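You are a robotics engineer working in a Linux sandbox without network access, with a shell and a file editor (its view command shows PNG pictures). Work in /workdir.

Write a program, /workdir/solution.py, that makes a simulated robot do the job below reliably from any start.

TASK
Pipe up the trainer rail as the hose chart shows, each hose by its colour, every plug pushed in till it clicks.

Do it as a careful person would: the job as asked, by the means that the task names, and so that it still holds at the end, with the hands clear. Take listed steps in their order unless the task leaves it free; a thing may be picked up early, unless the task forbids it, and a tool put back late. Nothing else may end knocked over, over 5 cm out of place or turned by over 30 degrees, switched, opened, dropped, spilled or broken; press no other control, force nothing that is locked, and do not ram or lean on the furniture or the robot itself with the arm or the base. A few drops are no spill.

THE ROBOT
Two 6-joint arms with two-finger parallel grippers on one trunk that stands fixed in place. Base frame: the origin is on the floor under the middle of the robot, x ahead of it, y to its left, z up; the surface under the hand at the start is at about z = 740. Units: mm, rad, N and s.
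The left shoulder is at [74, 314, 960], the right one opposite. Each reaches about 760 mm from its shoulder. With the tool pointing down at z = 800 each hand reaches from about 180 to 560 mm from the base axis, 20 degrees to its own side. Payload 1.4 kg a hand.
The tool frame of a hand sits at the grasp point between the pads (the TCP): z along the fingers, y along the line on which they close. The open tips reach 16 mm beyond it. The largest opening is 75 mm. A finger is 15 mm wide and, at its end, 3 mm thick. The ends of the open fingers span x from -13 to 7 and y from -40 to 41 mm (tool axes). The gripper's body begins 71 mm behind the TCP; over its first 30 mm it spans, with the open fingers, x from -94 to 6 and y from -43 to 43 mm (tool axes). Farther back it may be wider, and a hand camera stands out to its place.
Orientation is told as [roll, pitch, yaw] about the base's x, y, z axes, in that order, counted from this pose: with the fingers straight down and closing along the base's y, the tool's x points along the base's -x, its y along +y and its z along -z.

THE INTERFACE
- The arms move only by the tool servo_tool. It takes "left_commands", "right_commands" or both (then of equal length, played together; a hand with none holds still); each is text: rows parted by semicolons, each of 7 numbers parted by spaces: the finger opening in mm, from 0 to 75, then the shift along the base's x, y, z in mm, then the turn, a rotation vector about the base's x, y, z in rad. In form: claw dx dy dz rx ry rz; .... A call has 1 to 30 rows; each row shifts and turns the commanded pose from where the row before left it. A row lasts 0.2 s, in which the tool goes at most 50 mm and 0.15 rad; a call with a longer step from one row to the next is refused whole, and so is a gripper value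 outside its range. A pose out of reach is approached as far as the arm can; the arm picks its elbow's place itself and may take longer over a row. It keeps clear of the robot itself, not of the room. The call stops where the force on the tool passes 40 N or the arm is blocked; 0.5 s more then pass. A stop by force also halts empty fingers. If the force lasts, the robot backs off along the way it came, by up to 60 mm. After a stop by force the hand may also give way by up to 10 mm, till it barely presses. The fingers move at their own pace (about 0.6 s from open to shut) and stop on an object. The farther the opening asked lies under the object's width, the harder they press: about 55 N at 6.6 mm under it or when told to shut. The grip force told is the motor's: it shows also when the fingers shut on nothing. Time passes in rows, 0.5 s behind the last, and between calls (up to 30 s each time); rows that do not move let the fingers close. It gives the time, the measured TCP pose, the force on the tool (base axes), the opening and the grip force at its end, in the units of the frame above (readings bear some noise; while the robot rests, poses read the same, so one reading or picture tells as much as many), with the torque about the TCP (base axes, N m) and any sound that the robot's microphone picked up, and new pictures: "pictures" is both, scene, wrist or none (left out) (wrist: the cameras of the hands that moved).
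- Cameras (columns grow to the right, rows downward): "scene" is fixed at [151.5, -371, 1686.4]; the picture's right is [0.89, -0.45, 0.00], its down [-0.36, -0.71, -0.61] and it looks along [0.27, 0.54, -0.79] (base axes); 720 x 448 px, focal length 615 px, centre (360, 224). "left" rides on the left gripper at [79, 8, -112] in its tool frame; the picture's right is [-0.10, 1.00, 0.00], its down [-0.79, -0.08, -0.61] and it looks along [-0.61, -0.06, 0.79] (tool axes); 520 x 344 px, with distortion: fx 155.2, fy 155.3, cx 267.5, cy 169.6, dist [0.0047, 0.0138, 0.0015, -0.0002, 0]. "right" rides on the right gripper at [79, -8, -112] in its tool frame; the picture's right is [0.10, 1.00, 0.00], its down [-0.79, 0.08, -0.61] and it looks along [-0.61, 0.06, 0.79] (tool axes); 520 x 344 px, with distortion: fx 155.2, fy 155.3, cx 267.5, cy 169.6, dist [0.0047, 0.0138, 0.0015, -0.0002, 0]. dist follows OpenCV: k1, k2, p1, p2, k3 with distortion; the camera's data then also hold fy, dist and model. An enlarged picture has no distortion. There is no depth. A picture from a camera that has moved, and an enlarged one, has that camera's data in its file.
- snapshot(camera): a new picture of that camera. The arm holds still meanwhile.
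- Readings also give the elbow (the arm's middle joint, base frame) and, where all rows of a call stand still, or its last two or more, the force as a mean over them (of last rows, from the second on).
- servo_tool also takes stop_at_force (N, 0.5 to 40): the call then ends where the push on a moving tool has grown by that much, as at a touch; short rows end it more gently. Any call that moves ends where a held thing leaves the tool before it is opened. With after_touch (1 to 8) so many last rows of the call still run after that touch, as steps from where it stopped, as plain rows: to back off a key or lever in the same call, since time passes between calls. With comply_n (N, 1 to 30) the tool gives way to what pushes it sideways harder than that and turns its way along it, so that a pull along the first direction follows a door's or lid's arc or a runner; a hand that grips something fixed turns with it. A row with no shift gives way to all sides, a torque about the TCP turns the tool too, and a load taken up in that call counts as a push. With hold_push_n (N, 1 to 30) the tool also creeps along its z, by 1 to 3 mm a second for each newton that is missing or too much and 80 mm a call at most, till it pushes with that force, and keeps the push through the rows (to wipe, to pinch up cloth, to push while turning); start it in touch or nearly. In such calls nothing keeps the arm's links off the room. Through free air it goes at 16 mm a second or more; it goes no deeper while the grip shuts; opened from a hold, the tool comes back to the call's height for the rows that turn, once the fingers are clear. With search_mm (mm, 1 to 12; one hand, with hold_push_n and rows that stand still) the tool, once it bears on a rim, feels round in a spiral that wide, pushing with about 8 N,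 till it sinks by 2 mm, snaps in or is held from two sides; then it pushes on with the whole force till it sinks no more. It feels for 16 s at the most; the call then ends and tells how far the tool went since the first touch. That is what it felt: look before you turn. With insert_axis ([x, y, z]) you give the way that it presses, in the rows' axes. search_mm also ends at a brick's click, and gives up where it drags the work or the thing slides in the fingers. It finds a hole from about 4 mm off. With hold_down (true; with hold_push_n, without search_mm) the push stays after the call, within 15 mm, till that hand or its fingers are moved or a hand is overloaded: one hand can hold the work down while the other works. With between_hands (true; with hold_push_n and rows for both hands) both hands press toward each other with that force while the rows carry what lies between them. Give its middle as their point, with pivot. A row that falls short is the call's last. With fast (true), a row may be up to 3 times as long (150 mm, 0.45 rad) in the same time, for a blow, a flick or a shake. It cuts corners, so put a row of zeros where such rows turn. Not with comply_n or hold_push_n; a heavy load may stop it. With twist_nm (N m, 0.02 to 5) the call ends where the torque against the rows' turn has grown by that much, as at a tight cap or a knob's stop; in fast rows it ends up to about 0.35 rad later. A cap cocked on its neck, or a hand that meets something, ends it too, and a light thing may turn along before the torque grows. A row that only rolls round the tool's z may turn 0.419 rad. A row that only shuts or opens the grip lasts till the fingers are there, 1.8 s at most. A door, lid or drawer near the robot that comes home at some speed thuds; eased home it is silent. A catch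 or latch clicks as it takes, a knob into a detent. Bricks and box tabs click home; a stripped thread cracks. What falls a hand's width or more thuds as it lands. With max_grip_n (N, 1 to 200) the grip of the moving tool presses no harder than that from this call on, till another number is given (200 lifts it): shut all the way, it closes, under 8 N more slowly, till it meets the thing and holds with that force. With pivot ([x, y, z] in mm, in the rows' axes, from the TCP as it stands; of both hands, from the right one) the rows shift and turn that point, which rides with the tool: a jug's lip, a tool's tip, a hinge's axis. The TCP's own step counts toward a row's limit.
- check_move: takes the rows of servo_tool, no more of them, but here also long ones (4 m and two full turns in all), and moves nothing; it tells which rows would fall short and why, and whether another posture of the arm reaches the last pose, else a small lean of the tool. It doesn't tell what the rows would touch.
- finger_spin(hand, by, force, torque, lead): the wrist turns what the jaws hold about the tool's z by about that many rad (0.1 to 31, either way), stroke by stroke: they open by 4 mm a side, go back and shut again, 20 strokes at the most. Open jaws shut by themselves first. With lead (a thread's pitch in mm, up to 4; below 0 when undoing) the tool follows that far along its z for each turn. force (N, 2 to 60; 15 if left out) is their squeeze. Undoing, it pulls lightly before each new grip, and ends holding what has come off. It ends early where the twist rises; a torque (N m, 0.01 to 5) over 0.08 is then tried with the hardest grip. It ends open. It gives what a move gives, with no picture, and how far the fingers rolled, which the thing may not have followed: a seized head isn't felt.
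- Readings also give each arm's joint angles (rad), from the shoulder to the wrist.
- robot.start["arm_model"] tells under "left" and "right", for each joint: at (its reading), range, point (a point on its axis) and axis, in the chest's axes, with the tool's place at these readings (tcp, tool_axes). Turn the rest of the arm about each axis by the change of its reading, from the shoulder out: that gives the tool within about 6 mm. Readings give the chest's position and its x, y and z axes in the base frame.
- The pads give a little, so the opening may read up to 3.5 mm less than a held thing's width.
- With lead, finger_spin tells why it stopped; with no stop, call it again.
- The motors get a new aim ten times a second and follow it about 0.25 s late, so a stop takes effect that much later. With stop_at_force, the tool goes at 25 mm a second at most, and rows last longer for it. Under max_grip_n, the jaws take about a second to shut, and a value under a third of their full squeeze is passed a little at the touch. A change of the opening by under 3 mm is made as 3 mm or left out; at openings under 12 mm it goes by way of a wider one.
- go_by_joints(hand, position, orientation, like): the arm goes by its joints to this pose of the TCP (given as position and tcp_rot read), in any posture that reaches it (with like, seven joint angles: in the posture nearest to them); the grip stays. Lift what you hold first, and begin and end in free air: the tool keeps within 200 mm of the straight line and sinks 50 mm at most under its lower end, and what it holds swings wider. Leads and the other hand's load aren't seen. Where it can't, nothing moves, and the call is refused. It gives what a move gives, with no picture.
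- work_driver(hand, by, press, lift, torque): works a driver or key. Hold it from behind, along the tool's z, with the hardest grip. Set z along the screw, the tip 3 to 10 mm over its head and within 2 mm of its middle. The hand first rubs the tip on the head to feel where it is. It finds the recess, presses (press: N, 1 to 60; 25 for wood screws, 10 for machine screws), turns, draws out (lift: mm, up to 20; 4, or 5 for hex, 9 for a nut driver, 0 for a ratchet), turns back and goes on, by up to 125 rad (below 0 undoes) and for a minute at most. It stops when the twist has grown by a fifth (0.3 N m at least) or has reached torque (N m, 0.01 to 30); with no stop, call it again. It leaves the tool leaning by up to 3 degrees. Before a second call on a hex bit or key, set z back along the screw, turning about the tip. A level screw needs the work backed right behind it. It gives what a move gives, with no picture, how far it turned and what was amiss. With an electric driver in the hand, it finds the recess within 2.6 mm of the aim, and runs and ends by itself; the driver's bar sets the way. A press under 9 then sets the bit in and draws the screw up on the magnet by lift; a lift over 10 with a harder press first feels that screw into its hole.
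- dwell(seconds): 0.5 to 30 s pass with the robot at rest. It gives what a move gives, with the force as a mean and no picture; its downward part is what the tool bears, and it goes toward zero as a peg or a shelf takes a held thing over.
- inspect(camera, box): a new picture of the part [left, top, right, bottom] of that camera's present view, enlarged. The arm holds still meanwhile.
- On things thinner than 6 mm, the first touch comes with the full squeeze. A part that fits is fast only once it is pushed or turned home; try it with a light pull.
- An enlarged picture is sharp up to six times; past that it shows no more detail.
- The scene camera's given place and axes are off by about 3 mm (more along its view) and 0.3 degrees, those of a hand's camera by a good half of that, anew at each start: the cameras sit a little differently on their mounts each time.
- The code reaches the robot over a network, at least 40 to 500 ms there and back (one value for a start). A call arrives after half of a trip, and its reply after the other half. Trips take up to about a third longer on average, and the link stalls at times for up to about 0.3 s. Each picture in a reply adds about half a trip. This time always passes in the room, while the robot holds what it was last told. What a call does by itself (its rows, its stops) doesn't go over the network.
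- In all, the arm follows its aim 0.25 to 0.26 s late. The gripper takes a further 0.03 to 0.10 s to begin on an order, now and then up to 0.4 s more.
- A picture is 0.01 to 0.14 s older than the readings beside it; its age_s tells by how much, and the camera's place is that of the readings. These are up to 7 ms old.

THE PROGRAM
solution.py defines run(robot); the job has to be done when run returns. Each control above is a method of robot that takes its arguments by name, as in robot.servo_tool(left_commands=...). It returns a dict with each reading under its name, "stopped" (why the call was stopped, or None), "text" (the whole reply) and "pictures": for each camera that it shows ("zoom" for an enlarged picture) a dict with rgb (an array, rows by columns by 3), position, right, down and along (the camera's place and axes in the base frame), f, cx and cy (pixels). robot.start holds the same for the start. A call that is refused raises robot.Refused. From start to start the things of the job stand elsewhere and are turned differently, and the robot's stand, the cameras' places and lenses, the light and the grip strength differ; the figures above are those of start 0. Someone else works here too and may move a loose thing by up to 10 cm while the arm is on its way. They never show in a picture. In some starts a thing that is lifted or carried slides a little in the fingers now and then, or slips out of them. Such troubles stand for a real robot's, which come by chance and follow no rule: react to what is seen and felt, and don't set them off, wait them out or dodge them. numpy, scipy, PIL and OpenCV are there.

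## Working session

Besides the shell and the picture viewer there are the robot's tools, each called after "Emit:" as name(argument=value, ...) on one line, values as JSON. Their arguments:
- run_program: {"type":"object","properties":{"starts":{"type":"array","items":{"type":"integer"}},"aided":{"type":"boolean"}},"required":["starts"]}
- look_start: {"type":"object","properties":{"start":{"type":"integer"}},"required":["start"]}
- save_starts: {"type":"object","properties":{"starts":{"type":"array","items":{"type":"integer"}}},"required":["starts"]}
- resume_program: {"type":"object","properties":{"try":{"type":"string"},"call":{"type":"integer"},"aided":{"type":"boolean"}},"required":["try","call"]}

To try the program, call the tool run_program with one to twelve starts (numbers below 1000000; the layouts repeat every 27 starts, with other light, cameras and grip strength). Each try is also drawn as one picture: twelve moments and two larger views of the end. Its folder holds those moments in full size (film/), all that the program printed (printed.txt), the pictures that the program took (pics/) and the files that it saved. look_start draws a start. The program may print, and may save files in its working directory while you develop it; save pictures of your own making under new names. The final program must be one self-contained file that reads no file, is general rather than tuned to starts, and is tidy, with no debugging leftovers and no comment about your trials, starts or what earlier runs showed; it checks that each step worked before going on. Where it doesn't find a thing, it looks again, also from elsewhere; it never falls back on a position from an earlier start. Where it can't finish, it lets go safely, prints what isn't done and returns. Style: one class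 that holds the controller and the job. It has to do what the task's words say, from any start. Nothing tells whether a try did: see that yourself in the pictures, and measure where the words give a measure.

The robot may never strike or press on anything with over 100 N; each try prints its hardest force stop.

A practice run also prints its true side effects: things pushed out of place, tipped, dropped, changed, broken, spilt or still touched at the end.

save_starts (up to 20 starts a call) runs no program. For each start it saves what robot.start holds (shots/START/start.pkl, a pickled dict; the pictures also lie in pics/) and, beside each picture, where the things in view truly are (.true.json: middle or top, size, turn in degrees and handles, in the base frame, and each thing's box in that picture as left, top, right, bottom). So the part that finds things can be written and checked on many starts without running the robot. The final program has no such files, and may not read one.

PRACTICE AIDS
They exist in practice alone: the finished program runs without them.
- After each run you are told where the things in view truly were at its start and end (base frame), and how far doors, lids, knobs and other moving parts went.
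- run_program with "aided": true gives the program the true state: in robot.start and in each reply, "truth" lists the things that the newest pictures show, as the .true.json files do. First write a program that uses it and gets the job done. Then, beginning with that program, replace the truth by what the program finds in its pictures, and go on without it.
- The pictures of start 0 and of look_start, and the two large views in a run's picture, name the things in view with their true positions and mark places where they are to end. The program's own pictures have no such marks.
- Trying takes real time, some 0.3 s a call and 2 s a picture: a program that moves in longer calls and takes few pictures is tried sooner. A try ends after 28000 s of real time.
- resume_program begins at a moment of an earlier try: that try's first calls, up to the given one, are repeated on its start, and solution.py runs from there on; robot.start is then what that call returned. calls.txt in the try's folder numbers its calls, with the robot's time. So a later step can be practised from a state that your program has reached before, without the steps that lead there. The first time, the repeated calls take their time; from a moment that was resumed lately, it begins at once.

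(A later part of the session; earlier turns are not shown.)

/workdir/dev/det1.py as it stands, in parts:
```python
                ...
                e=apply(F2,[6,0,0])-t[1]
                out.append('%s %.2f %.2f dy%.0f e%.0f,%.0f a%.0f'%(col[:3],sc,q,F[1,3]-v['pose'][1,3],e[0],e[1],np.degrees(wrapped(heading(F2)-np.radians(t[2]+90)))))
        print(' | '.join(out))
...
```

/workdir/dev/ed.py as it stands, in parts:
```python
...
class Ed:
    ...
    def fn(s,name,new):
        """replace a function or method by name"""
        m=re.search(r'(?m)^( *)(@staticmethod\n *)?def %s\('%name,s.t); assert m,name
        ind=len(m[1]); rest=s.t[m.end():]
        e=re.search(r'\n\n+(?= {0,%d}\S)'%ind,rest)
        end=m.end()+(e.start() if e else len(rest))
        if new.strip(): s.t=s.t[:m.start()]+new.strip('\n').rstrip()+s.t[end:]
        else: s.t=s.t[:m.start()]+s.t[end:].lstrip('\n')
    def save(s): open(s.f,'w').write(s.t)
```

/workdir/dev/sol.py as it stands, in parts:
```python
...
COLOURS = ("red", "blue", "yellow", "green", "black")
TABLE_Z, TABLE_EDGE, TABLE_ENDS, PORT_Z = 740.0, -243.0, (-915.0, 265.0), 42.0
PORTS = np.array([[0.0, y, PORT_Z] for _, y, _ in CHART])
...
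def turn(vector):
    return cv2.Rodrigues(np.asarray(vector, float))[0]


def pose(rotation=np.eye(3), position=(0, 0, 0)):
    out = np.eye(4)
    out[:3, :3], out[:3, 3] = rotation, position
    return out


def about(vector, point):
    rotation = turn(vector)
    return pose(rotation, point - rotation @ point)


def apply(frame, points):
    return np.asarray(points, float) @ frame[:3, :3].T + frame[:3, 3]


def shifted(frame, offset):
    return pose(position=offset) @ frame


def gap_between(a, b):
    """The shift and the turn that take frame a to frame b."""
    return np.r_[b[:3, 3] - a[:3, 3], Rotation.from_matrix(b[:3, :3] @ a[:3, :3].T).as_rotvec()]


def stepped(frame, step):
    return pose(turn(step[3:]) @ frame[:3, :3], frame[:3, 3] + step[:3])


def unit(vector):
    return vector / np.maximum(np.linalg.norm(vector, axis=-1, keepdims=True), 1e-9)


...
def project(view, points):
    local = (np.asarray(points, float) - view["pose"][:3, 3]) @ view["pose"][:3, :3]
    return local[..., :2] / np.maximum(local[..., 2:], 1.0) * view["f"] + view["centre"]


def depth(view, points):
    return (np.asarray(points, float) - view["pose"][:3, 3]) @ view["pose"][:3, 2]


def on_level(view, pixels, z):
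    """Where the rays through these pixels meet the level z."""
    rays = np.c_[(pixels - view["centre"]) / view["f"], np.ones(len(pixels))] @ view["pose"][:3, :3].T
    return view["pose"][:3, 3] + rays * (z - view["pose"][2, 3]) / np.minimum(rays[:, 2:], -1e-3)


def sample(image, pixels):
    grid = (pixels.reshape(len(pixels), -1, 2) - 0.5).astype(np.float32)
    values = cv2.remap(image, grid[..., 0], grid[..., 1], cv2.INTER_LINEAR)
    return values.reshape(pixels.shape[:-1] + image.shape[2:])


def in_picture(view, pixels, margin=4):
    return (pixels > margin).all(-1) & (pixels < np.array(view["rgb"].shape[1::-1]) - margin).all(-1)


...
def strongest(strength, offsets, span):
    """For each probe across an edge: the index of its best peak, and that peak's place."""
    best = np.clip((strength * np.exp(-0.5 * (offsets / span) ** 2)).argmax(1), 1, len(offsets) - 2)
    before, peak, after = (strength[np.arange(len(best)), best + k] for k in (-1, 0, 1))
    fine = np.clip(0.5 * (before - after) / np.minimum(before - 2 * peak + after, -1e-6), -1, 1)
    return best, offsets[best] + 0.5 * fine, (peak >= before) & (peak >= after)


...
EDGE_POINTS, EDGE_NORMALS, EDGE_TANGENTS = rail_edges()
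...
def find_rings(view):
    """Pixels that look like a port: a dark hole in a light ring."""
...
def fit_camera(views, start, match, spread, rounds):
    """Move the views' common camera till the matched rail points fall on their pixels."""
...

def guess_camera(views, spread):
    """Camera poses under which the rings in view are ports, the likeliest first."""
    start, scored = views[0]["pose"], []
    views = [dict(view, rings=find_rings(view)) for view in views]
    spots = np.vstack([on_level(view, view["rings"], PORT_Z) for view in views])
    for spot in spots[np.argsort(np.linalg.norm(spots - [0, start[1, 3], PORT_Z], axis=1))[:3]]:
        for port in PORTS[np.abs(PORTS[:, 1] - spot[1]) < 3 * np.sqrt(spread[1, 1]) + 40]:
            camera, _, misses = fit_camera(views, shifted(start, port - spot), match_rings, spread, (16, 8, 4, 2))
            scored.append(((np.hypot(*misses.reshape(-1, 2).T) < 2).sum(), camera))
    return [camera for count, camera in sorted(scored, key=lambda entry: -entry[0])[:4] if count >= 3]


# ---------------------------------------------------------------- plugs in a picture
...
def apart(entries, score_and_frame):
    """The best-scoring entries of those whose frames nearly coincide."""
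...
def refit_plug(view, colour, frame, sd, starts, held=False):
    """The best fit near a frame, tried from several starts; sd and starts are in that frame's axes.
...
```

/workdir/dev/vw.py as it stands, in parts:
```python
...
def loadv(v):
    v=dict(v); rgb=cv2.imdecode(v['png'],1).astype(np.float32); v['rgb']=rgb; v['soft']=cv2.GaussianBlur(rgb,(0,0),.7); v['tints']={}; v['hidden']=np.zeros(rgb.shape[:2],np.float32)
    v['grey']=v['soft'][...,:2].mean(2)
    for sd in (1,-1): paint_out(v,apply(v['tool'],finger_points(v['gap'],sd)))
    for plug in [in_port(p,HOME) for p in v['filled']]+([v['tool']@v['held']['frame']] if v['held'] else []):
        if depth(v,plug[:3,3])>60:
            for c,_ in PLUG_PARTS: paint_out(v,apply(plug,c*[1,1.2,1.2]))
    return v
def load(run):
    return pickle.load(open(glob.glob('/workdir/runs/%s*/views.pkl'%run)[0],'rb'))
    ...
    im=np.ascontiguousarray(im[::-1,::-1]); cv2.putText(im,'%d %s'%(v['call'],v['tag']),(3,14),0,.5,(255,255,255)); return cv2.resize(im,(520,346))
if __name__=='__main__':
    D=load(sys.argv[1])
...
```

View /workdir/dev/m1.png

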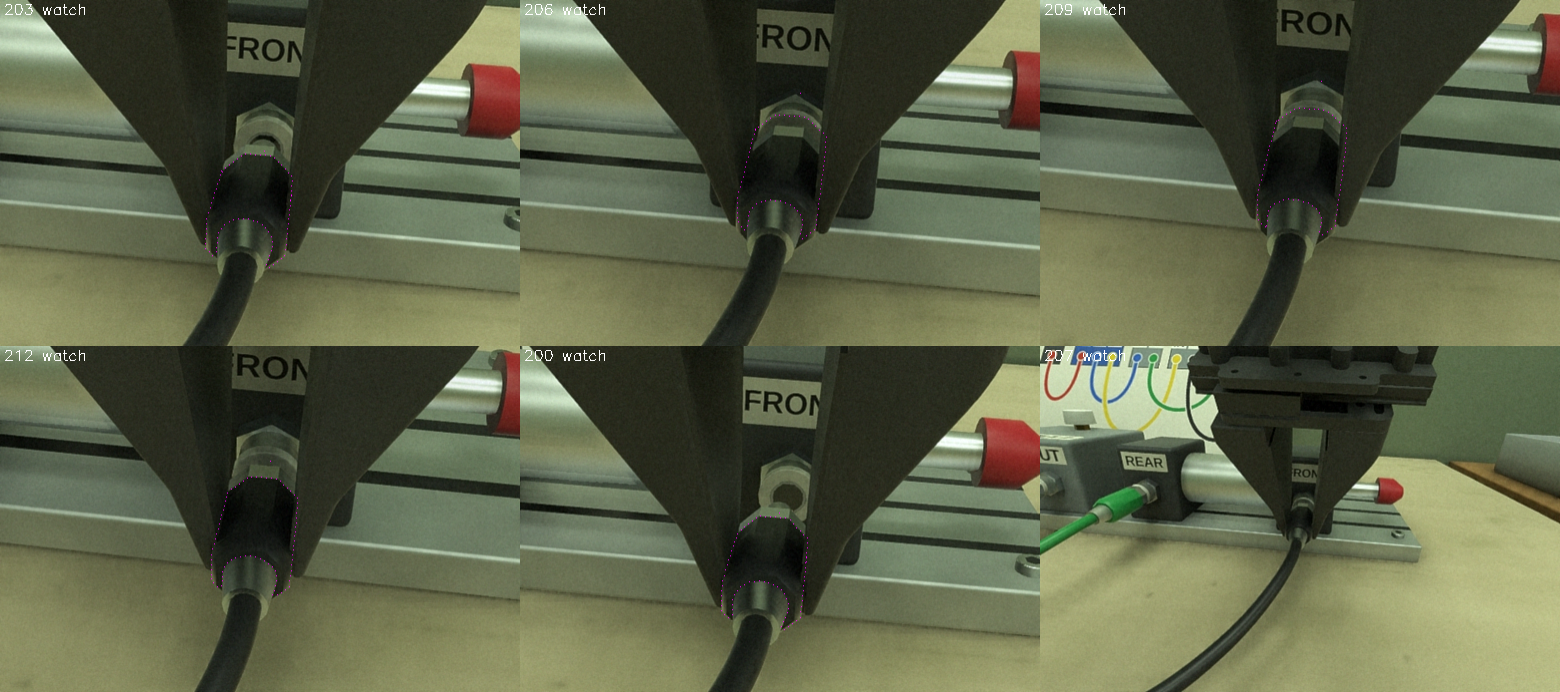

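View /workdir/dev/m.png

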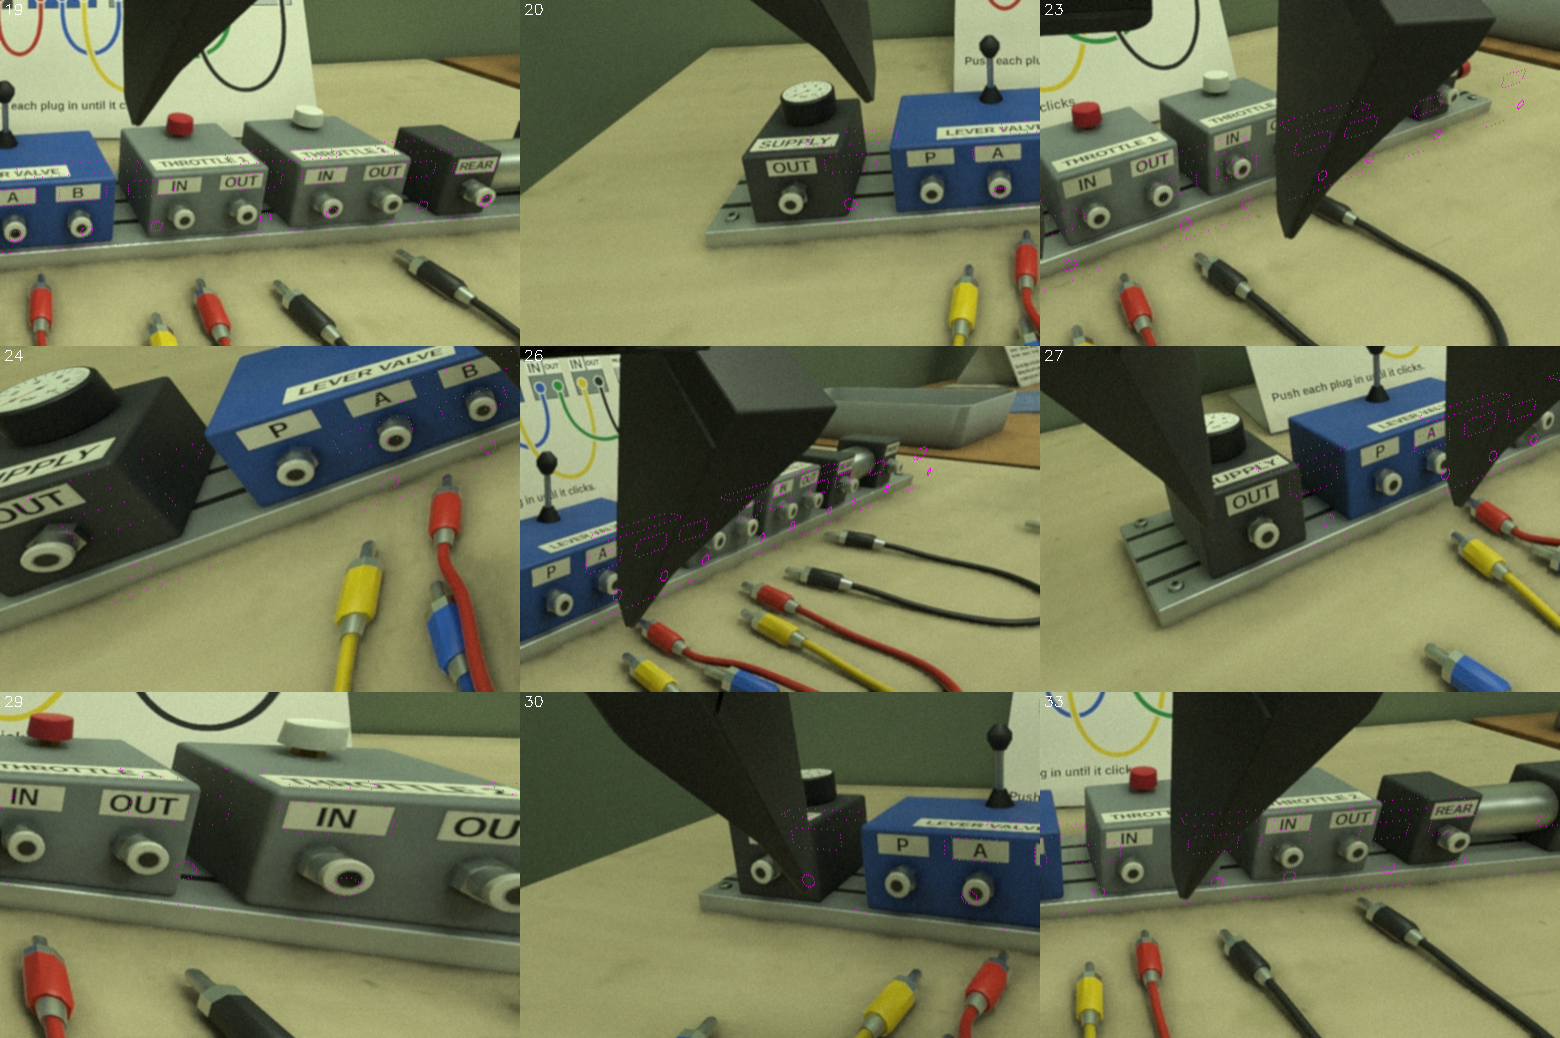

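```bash
cd /workdir/dev; cat lay1.py | head -30; cat > an5.py <<'E'
from vw import *
D=load('028_start38')
for v in D['views'][:12]:
    print(v['call'],v['hand'],np.round(v['read'][:3,3],1),np.round(v['pose'][:3,3],1), np.round(v['read'][:3,3]-v['pose'][:3,3],1), np.round(np.degrees(gap_between(v['read'],v['pose'])[3:]),1))
E
python3 an5.py; ls ../shots | head -40
```

```text
import pickle,json,glob,numpy as np,cv2
R=pickle.load(open('rails.pkl','rb'))
cols=dict(red=(40,40,220),blue=(220,90,30),yellow=(0,200,230),green=(40,160,40),black=(0,0,0))
tiles=[]
for n in range(27):
    T={}
    for f in glob.glob(f'../shots/{n}/pics/*.true.json'):
        for t in json.load(open(f))['things']: T[(t['name'],tuple(t['centre']))]=t
    x0,y0,a=R[n]; x0+=4
    im=np.full((190,600,3),235,np.uint8)
    P=lambda x,y:(int((265-(y-y0))*.5),int((25-(x-x0))*.5))
    cv2.line(im,P(x0-247,y0+265),P(x0-247,y0-900),(150,150,150))
    for y,c in zip([0,100,150,200,280,330,400,450,530,650],'red red blue yellow blue green yellow black green black'.split()): cv2.circle(im,P(x0+8,y0-y),4,cols[c],-1)
    for t in T.values():
        c=cols.get(t['name'].split()[0])
        if c is None: continue
        if 'plug' in t['name']:
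            d=np.array([np.cos(np.radians(t['yaw']+90)),np.sin(np.radians(t['yaw']+90))]); p=np.array(t['centre'][:2])
            cv2.line(im,P(*(p-26*d)),P(*(p+26*d)),c,5)
        elif 'corners' in t:
            q=np.array(t['corners'])[:,:2]; cv2.polylines(im,[np.array([P(*k) for k in q])],True,c,1)
    cv2.line(im,P(x0-200,0),P(x0-340,0),(255,0,255)); cv2.putText(im,'%d x%d y%d'%(n,x0,y0),(3,180),0,.5,(0,0,0)); cv2.rectangle(im,(0,0),(599,189),(0,0,0))
    tiles.append(im)
cv2.imwrite('m.png',np.vstack([np.hstack(tiles[k:k+3]) for k in range(0,27,3)]))
5 right [ 207.9 -159.1 1010.9] [-278.  -442.1  270.7] [485.9 283.  740.2] [-3.9  1.4 -0.3]
6 right [ 207.9 -159.1 1010.9] [-278.  -442.1  270.7] [485.9 283.  740.2] [-3.9  1.4 -0.3]
8 right [ 260.9 -112.8  980. ] [-225.5 -395.1  240.2] [486.4 282.3 739.8] [-4.3  0.7 -0.2]
9 right [ 260.9 -112.8  980. ] [-225.5 -395.1  240.2] [486.4 282.3 739.8] [-4.3  0.7 -0.2]
11 right [ 273.3 -397.1  935.9] [-214.8 -671.2  198.4] [488.1 274.1 737.5] [-1.8  3.7 -0.3]
12 right [ 273.3 -397.   935.9] [-214.8 -671.1  198.4] [488.1 274.1 737.5] [-1.8  3.7 -0.3]
14 right [ 270.3 -103.9  910.4] [-216.5 -387.4  167.6] [486.8 283.5 742.8] [-3.9  1.5 -0.2]
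15 right [ 270.3 -103.9  910.4] [-216.5 -387.4  167.6] [486.8 283.5 742.8] [-3.9  1.5 -0.2]
19 left [ 204.6  159.3 1011.3] [-268.9  -80.6  262.1] [473.5 239.9 749.2] [-1.7 -4.1 -0.1]
20 left [ 204.6  159.3 1011.3] [-268.9  -80.6  262.1] [473.5 239.9 749.2] [-1.7 -4.1 -0.1]
23 left [240.7  81.6 976.7] [-221.3 -156.   235.8] [462.  237.6 740.9] [-3.7 -3.9 -0.4]
24 left [240.7  81.6 976.7] [-221.3 -156.   235.8] [462.  237.6 740.9] [-3.7 -3.9 -0.4]
0
1
10
11
12
13
14
15
16
17
18
19
2
20
21
22
23
24
25
26
27
28
29
3
30
31
32
33
34
35
36
37
38
39
4
5
6
7
8
9
```

```bash
cd /workdir/dev; cat > an5.py <<'E'
from vw import *
np.set_printoptions(suppress=True,precision=1,linewidth=200)
D=load('028_start38')
rail=pose(position=(487,280,740))
for a in (19,23,26,29,33):
    vs=[loadv(v) for v in D['views'] if v['call'] in (a,a+1)]
    for v in vs: v['pose']=np.linalg.inv(rail)@v['read']
    spread=np.diag([8,8,8,.06,.06,.06])**2
    rings=[find_rings(v) for v in vs]
    print(a,[on_level(v,r,PORT_Z)[:,:2].round().tolist() for v,r in zip(vs,rings)])
    for g in [vs[0]['pose']]+guess_camera(vs,spread):
        c,i,m=fit_camera(vs,g,match_edges,spread,(3,2,1.2,.8,.8))
        d=gap_between(vs[0]['pose'],c); print('   ',d[:3],np.degrees(d[3:]),(np.abs(m)<.6).sum(),len(m))
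E
python3 an5.py
```

```text
19 [[[-37.0, -133.0], [-39.0, -177.0], [-41.0, -247.0], [-43.0, -290.0], [-45.0, -349.0], [-45.0, -391.0], [-48.0, -456.0]], [[-34.0, 4.0], [-36.0, -88.0], [-37.0, -133.0]]]
    [ 0.1  4.6 -1.3] [-0.5 -0.1 -0.4] 30 37
    [30.8 43.4  9. ] [-1.9  0.1 -0.3] 137 153
    [30.8 43.4  9. ] [-1.9  0.1 -0.3] 137 153
    [ 32.  -60.5 -17.7] [-1.6 -2.8 -0.1] 77 89
23 [[[-26.0, -253.0], [-28.0, -297.0], [-31.0, -357.0], [-41.0, -556.0]], [[-13.0, 11.0], [-18.0, -88.0], [-21.0, -135.0], [-23.0, -182.0]]]
    [ 1.   1.6 -1.4] [-0.4 -0.1  0.1] 25 33
    [-13.   -8.    0.2] [-2.7 -4.2 -0.5] 376 378
    [-13.   -8.    0.1] [-2.7 -4.2 -0.5] 386 389
26 [[[-12.0, -314.0], [-16.0, -262.0], [-23.0, -88.0]], [[-16.0, -262.0], [-23.0, -88.0], [-28.0, 4.0]]]
    [-2.7  1.3  3. ] [ 0.6 -0.2  0. ] 45 69
    [-6.3  2.1  4.8] [ 1.8 -4.4 -0.7] 295 337
    [-6.3  2.2  4.9] [ 1.8 -4.4 -0.7] 299 341
    [-6.3  2.2  4.9] [ 1.8 -4.4 -0.7] 299 341
    [ -0.5 -48.6   3.2] [ 1.5 -4.  -1.1] 153 196
29 [[[-40.0, -254.0], [-42.0, -294.0], [-45.0, -348.0]], [[-25.0, -8.0], [-31.0, -100.0], [-34.0, -144.0]]]
    [1.2 1.3 3.8] [-0.   0.8 -0.1] 22 38
33 [[[-34.0, -251.0], [-38.0, -353.0], [-40.0, -394.0], [-44.0, -457.0]], [[-21.0, 7.0], [-25.0, -88.0], [-28.0, -135.0], [-30.0, -181.0]]]
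    [ 2.5 -0.4 -1.2] [-0.   0.1  0. ] 26 33
```

```bash
cd /workdir/dev; cat ed.py; cp sol.py sol_v2.py; python3 - <<'E'
from ed import *
e=Ed()
e.fn('match_edges','''def edges_in_view(view):
    pixels, far = project(view, EDGE_POINTS), depth(view, EDGE_POINTS)
    return (far > 30) & (far < 600) & in_picture(view, pixels, 6) & (sample(view["hidden"], pixels) == 0)


def match_edges(view, reach):
    """Rail edges in view: their points, the pixels where they are seen, and the way across them."""
    seen = edges_in_view(view)
    if not seen.any():
        return np.zeros((0, 3)), np.zeros((0, 2)), np.zeros((0, 2))
    points, pixels = EDGE_POINTS[seen], project(view, EDGE_POINTS[seen])
    along = unit(project(view, points + EDGE_TANGENTS[seen]) - pixels)
    across = along[:, ::-1] * [-1, 1]
    across *= np.sign(((project(view, points + EDGE_NORMALS[seen]) - pixels) * across).sum(1))[:, None]
    span = reach * view["f"] / np.median(depth(view, points)) + 1.5
    offsets = np.arange(-span, span + 0.01, 0.5)
    probes = pixels[:, None] + offsets[None, :, None] * across[:, None]
    level = sum(sample(view["grey"], probes + s * along[:, None]) for s in (-1, 0, 1)) / 3
    fall = level[:, :-4] - level[:, 4:]
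    best, shift, peaked = strongest(fall, offsets[2:-2], span)
    rows = np.arange(len(best))
    good = peaked & (fall[rows, best] > 10) & (level[rows, best] > 55)
    return points[good], (pixels + shift[:, None] * across)[good], across[good]
''')
e.fn('guess_camera','''def guess_camera(views, spread):
    """Camera poses under which the rings in view are ports, the likeliest first."""
    views, scored = [dict(view, rings=find_rings(view)) for view in views], []
    for tilt in (0, -0.05, 0.05, -0.1, 0.1):
        start = stepped(views[0]["pose"], np.r_[0, 0, 0, Y * tilt])
        spots = np.vstack([on_level(dict(view, pose=start), view["rings"], PORT_Z) for view in views])
        for spot in spots[np.argsort(np.linalg.norm(spots - [0, start[1, 3], PORT_Z], axis=1))[:2]]:
            for port in PORTS[np.abs(PORTS[:, 1] - spot[1]) < 3 * np.sqrt(spread[1, 1]) + 40]:
                camera, _, misses = fit_camera(views, shifted(start, port - spot), match_rings, spread, (16, 8, 4, 2))
                scored.append(((np.hypot(*misses.reshape(-1, 2).T) < 2).sum(), camera))
    return [camera for count, camera in apart(scored, lambda entry: entry)[:4] if count >= 3]
''')
e.save()
E
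cat > an6.py <<'E'
from vw import *
import time
from multiprocessing import Pool
np.set_printoptions(suppress=True,precision=1,linewidth=200)
def job(run):
    D=pickle.load(open(run,'rb')); rng=np.random.default_rng(1); out=[]
    V=[v for v in D['views'] if v['tag']=='']
    for a,b in zip(V[::2],V[1::2]):
        vs=[loadv(a),loadv(b)]; true=a['pose']
        c,i,m=fit_camera(vs,true,match_edges,np.diag([1,1,1,.01,.01,.01])**2,(1.2,.8))
        n=sum(edges_in_view(v).sum() for v in vs); r0=(np.abs(m)<.6).sum()/n
        if (np.abs(m)<.6).mean()<.9: continue
        for k in range(2):
            err=about(unit(rng.normal(size=3)*[1,1,.4])*rng.uniform(.04,.12),a['tool'][:3,3]); st=shifted(err@true,rng.normal(size=3)*([4,4,4] if k else [40,100,4]))
            for v in vs: v['pose']=st
            spread=np.diag([8 if k else 50,8 if k else 150,8,.06,.06,.06])**2
            t=time.process_time()
            def best_fit(gs): return max([fit_camera(vs,g,match_edges,spread,(3,2,1.2,.8,.8)) for g in gs],key=lambda f:(np.abs(f[2])<.6).sum())
            c,i,m=best_fit([st]+guess_camera(vs,spread))
            c,i,m=best_fit([about(Y*.04*k,PORTS[0])@c for k in (0,-1,1,-2,2,-3,3)])
            n=sum(edges_in_view(dict(v,pose=c)).sum() for v in vs)
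            out.append((r0,np.linalg.norm(c[:3,3]-true[:3,3]),(np.abs(m)<.6).sum(),(np.abs(m)<.6).sum()/max(n,1),(np.abs(m)<.6).mean(),time.process_time()-t,k))
    return out
if __name__=='__main__':
    runs=[r for r in sorted(glob.glob('/workdir/runs/02[5-8]*/views.pkl')) if 'start38' not in r]
    A=np.array(sum(Pool(8).map(job,runs),[]))
    good=A[:,1]<4; print(len(A),good.sum(),'time',A[:,5].mean(),A[:,5].max())
    print('good ratio',np.percentile(A[good,3],[0,2,10,50,90])*100,'share',np.percentile(A[good,4],[0,2,10,50])*100)
    print(np.round(A[~good]*[100,1,1,100,100,1,1]))
E
nproc; time python3 an6.py
```

```text
import re
class Ed:
    def __init__(s,f='/workdir/dev/sol.py'): s.f=f; s.t=open(f).read()
    def rep(s,a,b):
        assert s.t.count(a)==1,(s.t.count(a),a); s.t=s.t.replace(a,b)
    def fn(s,name,new):
        """replace a function or method by name"""
        m=re.search(r'(?m)^( *)(@staticmethod\n *)?def %s\('%name,s.t); assert m,name
        ind=len(m[1]); rest=s.t[m.end():]
        e=re.search(r'\n\n+(?= {0,%d}\S)'%ind,rest)
        end=m.end()+(e.start() if e else len(rest))
        if new.strip(): s.t=s.t[:m.start()]+new.strip('\n').rstrip()+s.t[end:]
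        else: s.t=s.t[:m.start()]+s.t[end:].lstrip('\n')
    def save(s): open(s.f,'w').write(s.t)
2
256 234 time 0.2701286338203125 0.4077315129999999
good ratio [53.  69.5 78.5 91.2 95.7] share [88.2 96.3 98.2 99.6]
[[ 49.   7. 148.  78. 100.   0.   0.]
 [ 49.   7. 146.  77. 100.   0.   1.]
 [ 83. 320. 115.  31.  87.   0.   0.]
 [ 77.   7. 260.  80.  96.   0.   1.]
 [ 66. 201. 142.  33.  85.   0.   0.]
 [ 67.  34. 551.  86. 100.   0.   0.]
 [ 67.  34. 551.  86. 100.   0.   1.]
 [ 71.  34. 505.  96. 100.   0.   0.]
 [ 71.  34. 505.  96. 100.   0.   1.]
 [ 62.  32. 457.  80.  99.   0.   0.]
 [ 62.  32. 460.  80.  99.   0.   1.]
 [ 70.  33. 444.  92. 100.   0.   0.]
 [ 70.  33. 444.  92. 100.   0.   1.]
 [ 82. 316. 114.  33.  90.   0.   0.]
 [ 72.   4. 198.  73.  99.   0.   0.]
 [ 51. 210. 126.  25.  79.   0.   0.]
 [ 59.  25. 229.  59.  95.   0.   0.]
 [ 59.  43.  38.   9.  88.   0.   1.]
 [ 84. 202. 165.  38.  89.   0.   0.]
 [ 74.   5. 441.  74.  95.   0.   0.]
 [ 26. 271. 144.  24.  87.   0.   0.]
 [ 72.   5. 348.  75.  95.   0.   0.]]
real	0m36.812s
user	1m10.721s
sys	0m1.783s
```

```bash
cd /workdir/dev; cat > an7.py <<'E'
from vw import *
np.set_printoptions(suppress=True,precision=1,linewidth=200)
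S=[]
for run in sorted(glob.glob('/workdir/runs/02[4-9]*/views.pkl')+glob.glob('/workdir/runs/03*/views.pkl')):
    D=pickle.load(open(run,'rb'))
    for v in D['views']:
        if v['tag']!='watch' or 'plug' not in v: continue
        v=loadv(v); exp=v['tool']@v['held']['frame']; sd=(2.5, 1, 2.5, 0.02, 0.12, 0.03); c=v['held']['colour']
        starts = [pose(turn(Y * tilt), (0.45 * up, 0, 0.9 * up)) for up in (0, -3, 3) for tilt in (0, -0.2, 0.2)]
        p,s=refit_plug(v,c,exp,sd,starts[:1],True); S.append((COLOURS.index(c),s))
        if s<.6:
            q,t=refit_plug(v,c,exp,sd,starts,True); tip=lambda F:apply(F,32*X); d=tip(q)-tip(p)
            if np.linalg.norm(d)>1.2: print(run.split('/')[-2],v['call'],c,'%.2f %.2f'%(s,t),'exp->p',tip(p)-tip(exp),'p->q',d)
S=np.array(S)
for k,c in enumerate(COLOURS): print(c,(S[:,0]==k).sum(),np.percentile(S[S[:,0]==k,1],[0,5,25,50])*100)
E
time python3 an7.py
```

```text
025_start0 84 black 0.27 0.31 exp->p [ 0.  -1.1  2.3] p->q [-0.4 -0.2  1.6]
025_start0 90 black 0.17 0.31 exp->p [-0.3 -0.3 -2.1] p->q [-0.4 -1.6  2.8]
025_start1 303 blue 0.08 0.47 exp->p [ 0.1 -0.4  1.3] p->q [-1.5  2.7 -6. ]
025_start1 339 blue 0.57 0.68 exp->p [-0.4  1.6 -2.3] p->q [0.3 1.3 1.3]
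025_start1 461 blue 0.15 0.18 exp->p [-0.7  0.5 -1.6] p->q [ 0.   2.4 -4.2]
025_start1 495 blue 0.55 0.64 exp->p [ 0.1 -1.8  0.4] p->q [ 0.4 -0.5  3.9]
025_start1 501 blue 0.58 0.63 exp->p [ 0.2 -1.   0.5] p->q [0.3 0.1 3.7]
025_start1 504 blue 0.55 0.62 exp->p [-0.  -0.1 -0.1] p->q [0.4 0.2 3.8]
025_start3 52 yellow 0.11 0.17 exp->p [-0.1 -0.9 -1.3] p->q [-0.5 -1.2  2.8]
025_start3 121 yellow 0.09 0.24 exp->p [-0.2 -0.6 -1.5] p->q [-0.6 -0.6 -2.3]
025_start3 235 blue 0.07 0.62 exp->p [-0.2  0.4 -1.7] p->q [-0.3 -2.5  0.4]
025_start3 333 black 0.15 0.32 exp->p [0.3 0.8 2.7] p->q [ 0.3 -1.  -3.3]
025_start3 339 black 0.36 0.50 exp->p [-0.3 -0.9 -2.1] p->q [ 0.1 -0.9  1. ]
025_start3 360 black 0.09 0.27 exp->p [-0.3 -0.   0.3] p->q [ 0.3 -0.  13.5]
025_start3 427 blue 0.17 0.20 exp->p [ 0.1 -1.5  0.2] p->q [-3.8  2.  10.2]
025_start3 433 blue 0.52 0.54 exp->p [ 0.1 -0.5  0.1] p->q [ 0.2 -1.1  0.8]
025_start5 232 black 0.19 0.57 exp->p [-0.1  0.3 -1.5] p->q [-0.3 -1.9 -0.3]
025_start6 164 yellow 0.05 0.13 exp->p [-0.2 -0.7 -1.3] p->q [-0.3 -1.1  0.7]
025_start6 192 blue 0.04 0.10 exp->p [-0.2  0.3 -1.2] p->q [-2.8  0.3  8.2]
025_start6 252 yellow 0.07 0.24 exp->p [-0.2 -0.4 -1.2] p->q [-3.5 -1.5  6. ]
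025_start6 376 yellow 0.04 0.10 exp->p [-0.1 -0.2 -2.6] p->q [-2.4 -1.3  6.3]
025_start6 409 blue 0.05 0.11 exp->p [ 0.4 -0.5 -0.3] p->q [-2.6 -0.7 -3.2]
027_start1 207 blue 0.58 0.60 exp->p [ 0.  -0.2  0.1] p->q [0.2 0.7 3.9]
027_start4 401 black 0.30 0.46 exp->p [0.  2.4 3.8] p->q [ 0.6 -1.3 -2.5]
027_start4 425 black 0.34 0.42 exp->p [ 0.9 -0.7  0.1] p->q [-0.5  0.6 -2.8]
028_start34 206 black 0.47 0.51 exp->p [0.1 0.9 0.5] p->q [ 0.3 -1.   9.5]
028_start34 212 black 0.53 0.65 exp->p [ 0.6 -0.1  5.2] p->q [ -1.5   1.3 -12. ]
red 129 [49.2 73.8 87.7 90.6]
blue 119 [ 3.5 32.8 60.2 67.2]
yellow 93 [ 3.7  9.8 69.8 82. ]
green 90 [45.8 59.1 71.7 81.1]
black 110 [ 0.  22.5 44.8 55.6]
real	0m17.248s
user	0m17.161s
sys	0m0.232s
```

```bash
cd /workdir/dev; cat > sl.py <<'E'
"""sl.py RUNPREFIX...: landings of lifted hoses"""
import sys,glob,re
for pre in sys.argv[1:]:
  for f in sorted(glob.glob('/workdir/runs/%s*/log.txt'%pre)):
    L=open(f).read().split('\n')
    for i,l in enumerate(L):
        m=re.search(r'JOB (\w+) (\(.*?\)) (\w+) P (\S+) along (\S+) (back)? -> slot (\S+) yaw (\S+)',l)
        if not m: continue
        for k in L[i+1:]:
            if 'SETBACK' in k: print(f.split('/')[-2],m[1][:3],m[5],'SETBACK'); break
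            if 'plugs' in k:
                r=re.search(m[1][:3]+r'\[(-?\d+), (-?\d+)\]((\(.*?\))*)',k); s=int(m[7])
                P=re.findall(r'\((-?\d+) (-?\d+) \d+ a(-?\d+)\)',r[3]) if r else []
                print(f.split('/')[-2],m[1][:3],m[3][0],m[5],s,m[8],'|',r and (int(r[1])-s,int(r[2])-s),[(int(x),int(y)-s,int(a)) for x,y,a in P]); break
E
python3 sl.py 026 027 028
```

```text
027_start1 bla r r135 -830 -1.6 | (-71, 56) [(-80, 12, -33)]
027_start1 red l r160 160 -1.2 | (-50, 62) [(-111, 57, -8), (-75, -33, 9)]
027_start26 blu l r160 20 1.6 | (-57, 44) [(-95, -42, 16), (-93, -4, -37)]
027_start26 red l r160 160 1.6 | (-55, 56) [(-97, -39, 15), (-83, 40, -14)]
027_start26 gre r r160 -360 1.6 | (-57, 56) [(-85, -35, 18), (-92, 51, -8)]
027_start4 bla r r160 -740 1.6 | (-57, 58) [(-93, 37, -18), (-101, -56, 4)]
027_start4 red l r160 180 1.6 | (-57, 58) [(-100, 55, -3), (-87, -34, 18)]
027_start6 red l r160 150 1.6 | (-47, 85) [(-101, 84, -3), (-80, -25, 13)]
027_start6 gre l r160 -260 -1.6 | (-53, 56) [(-104, 49, -9), (-91, -19, 27)]
028_start29 red l r160 50 1.6 | (-51, 55) [(-91, 42, -11), (-96, -30, 19)]
028_start29 bla r r160 -840 1.6 | (-59, 53) [(-98, -57, 3), (-86, 25, -24)]
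028_start30 blu l r160 -110 -1.2 | (-51, 52) [(-102, 16, -29), (-76, -39, 7)]
028_start30 red l r160 40 -1.2 | (-54, 77) [(-134, 65, 0), (-90, -15, 16)]
028_start30 bla r170 SETBACK
028_start30 bla r r200 -830 -1.6 | (-73, 63) [(-94, -20, -58)]
028_start34 bla r r160 -760 1.6 | (-61, 56) [(-99, 47, -10), (-95, -56, 5)]
028_start34 red l r160 50 -1.6 | (-57, 56) [(-90, -39, 15), (-93, 51, -5)]
028_start44 bla r r130 -840 -1.6 | (-59, 419) [(-143, 411, -26), (-147, -23, 62)]
028_start44 gre r r160 -320 1.6 | (-54, 54) [(-88, 33, -18), (-99, -38, 16)]
028_start44 red r130 SETBACK
028_start44 blu l r160 0 1.6 | (-50, 52) [(-91, -26, 19), (-95, 13, -30)]
028_start44 blu l r160 0 -1.6 | (-57, 62) [(-95, 62, 1), (-84, -40, 14)]
028_start44 red r180 SETBACK
028_start44 yel l r130 -150 1.6 | (-60, 46) [(-113, 43, -3), (-76, -28, 22)]
028_start44 yel l r160 -150 -1.6 | (-47, 63) [(-91, -30, 16), (-95, 44, -15)]
028_start44 red r170 SETBACK
028_start44 red r130 SETBACK
028_start44 blu r160 SETBACK
028_start44 red r190 SETBACK
028_start44 yel l r160 -140 -1.6 | (-53, 61) [(-103, 53, -8), (-85, -35, 16)]
028_start44 blu l r180 20 -1.6 | (-49, 63) [(-80, 26, -25), (-109, -47, 3)]
028_start44 yel l r160 -120 -1.6 | (-50, 52) [(-92, -37, 12), (-104, -4, -44)]
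028_start47 red l r160 40 -1.2 | (-47, 68) [(-110, 66, -4), (-75, -23, 16)]
028_start47 bla r r170 -820 -1.6 | (-62, 58) [(-85, 24, -25), (-103, -62, -1)]
028_start47 yel l r160 -360 -1.6 | (-56, 55) [(-90, -55, 2), (-97, 19, -32)]
```

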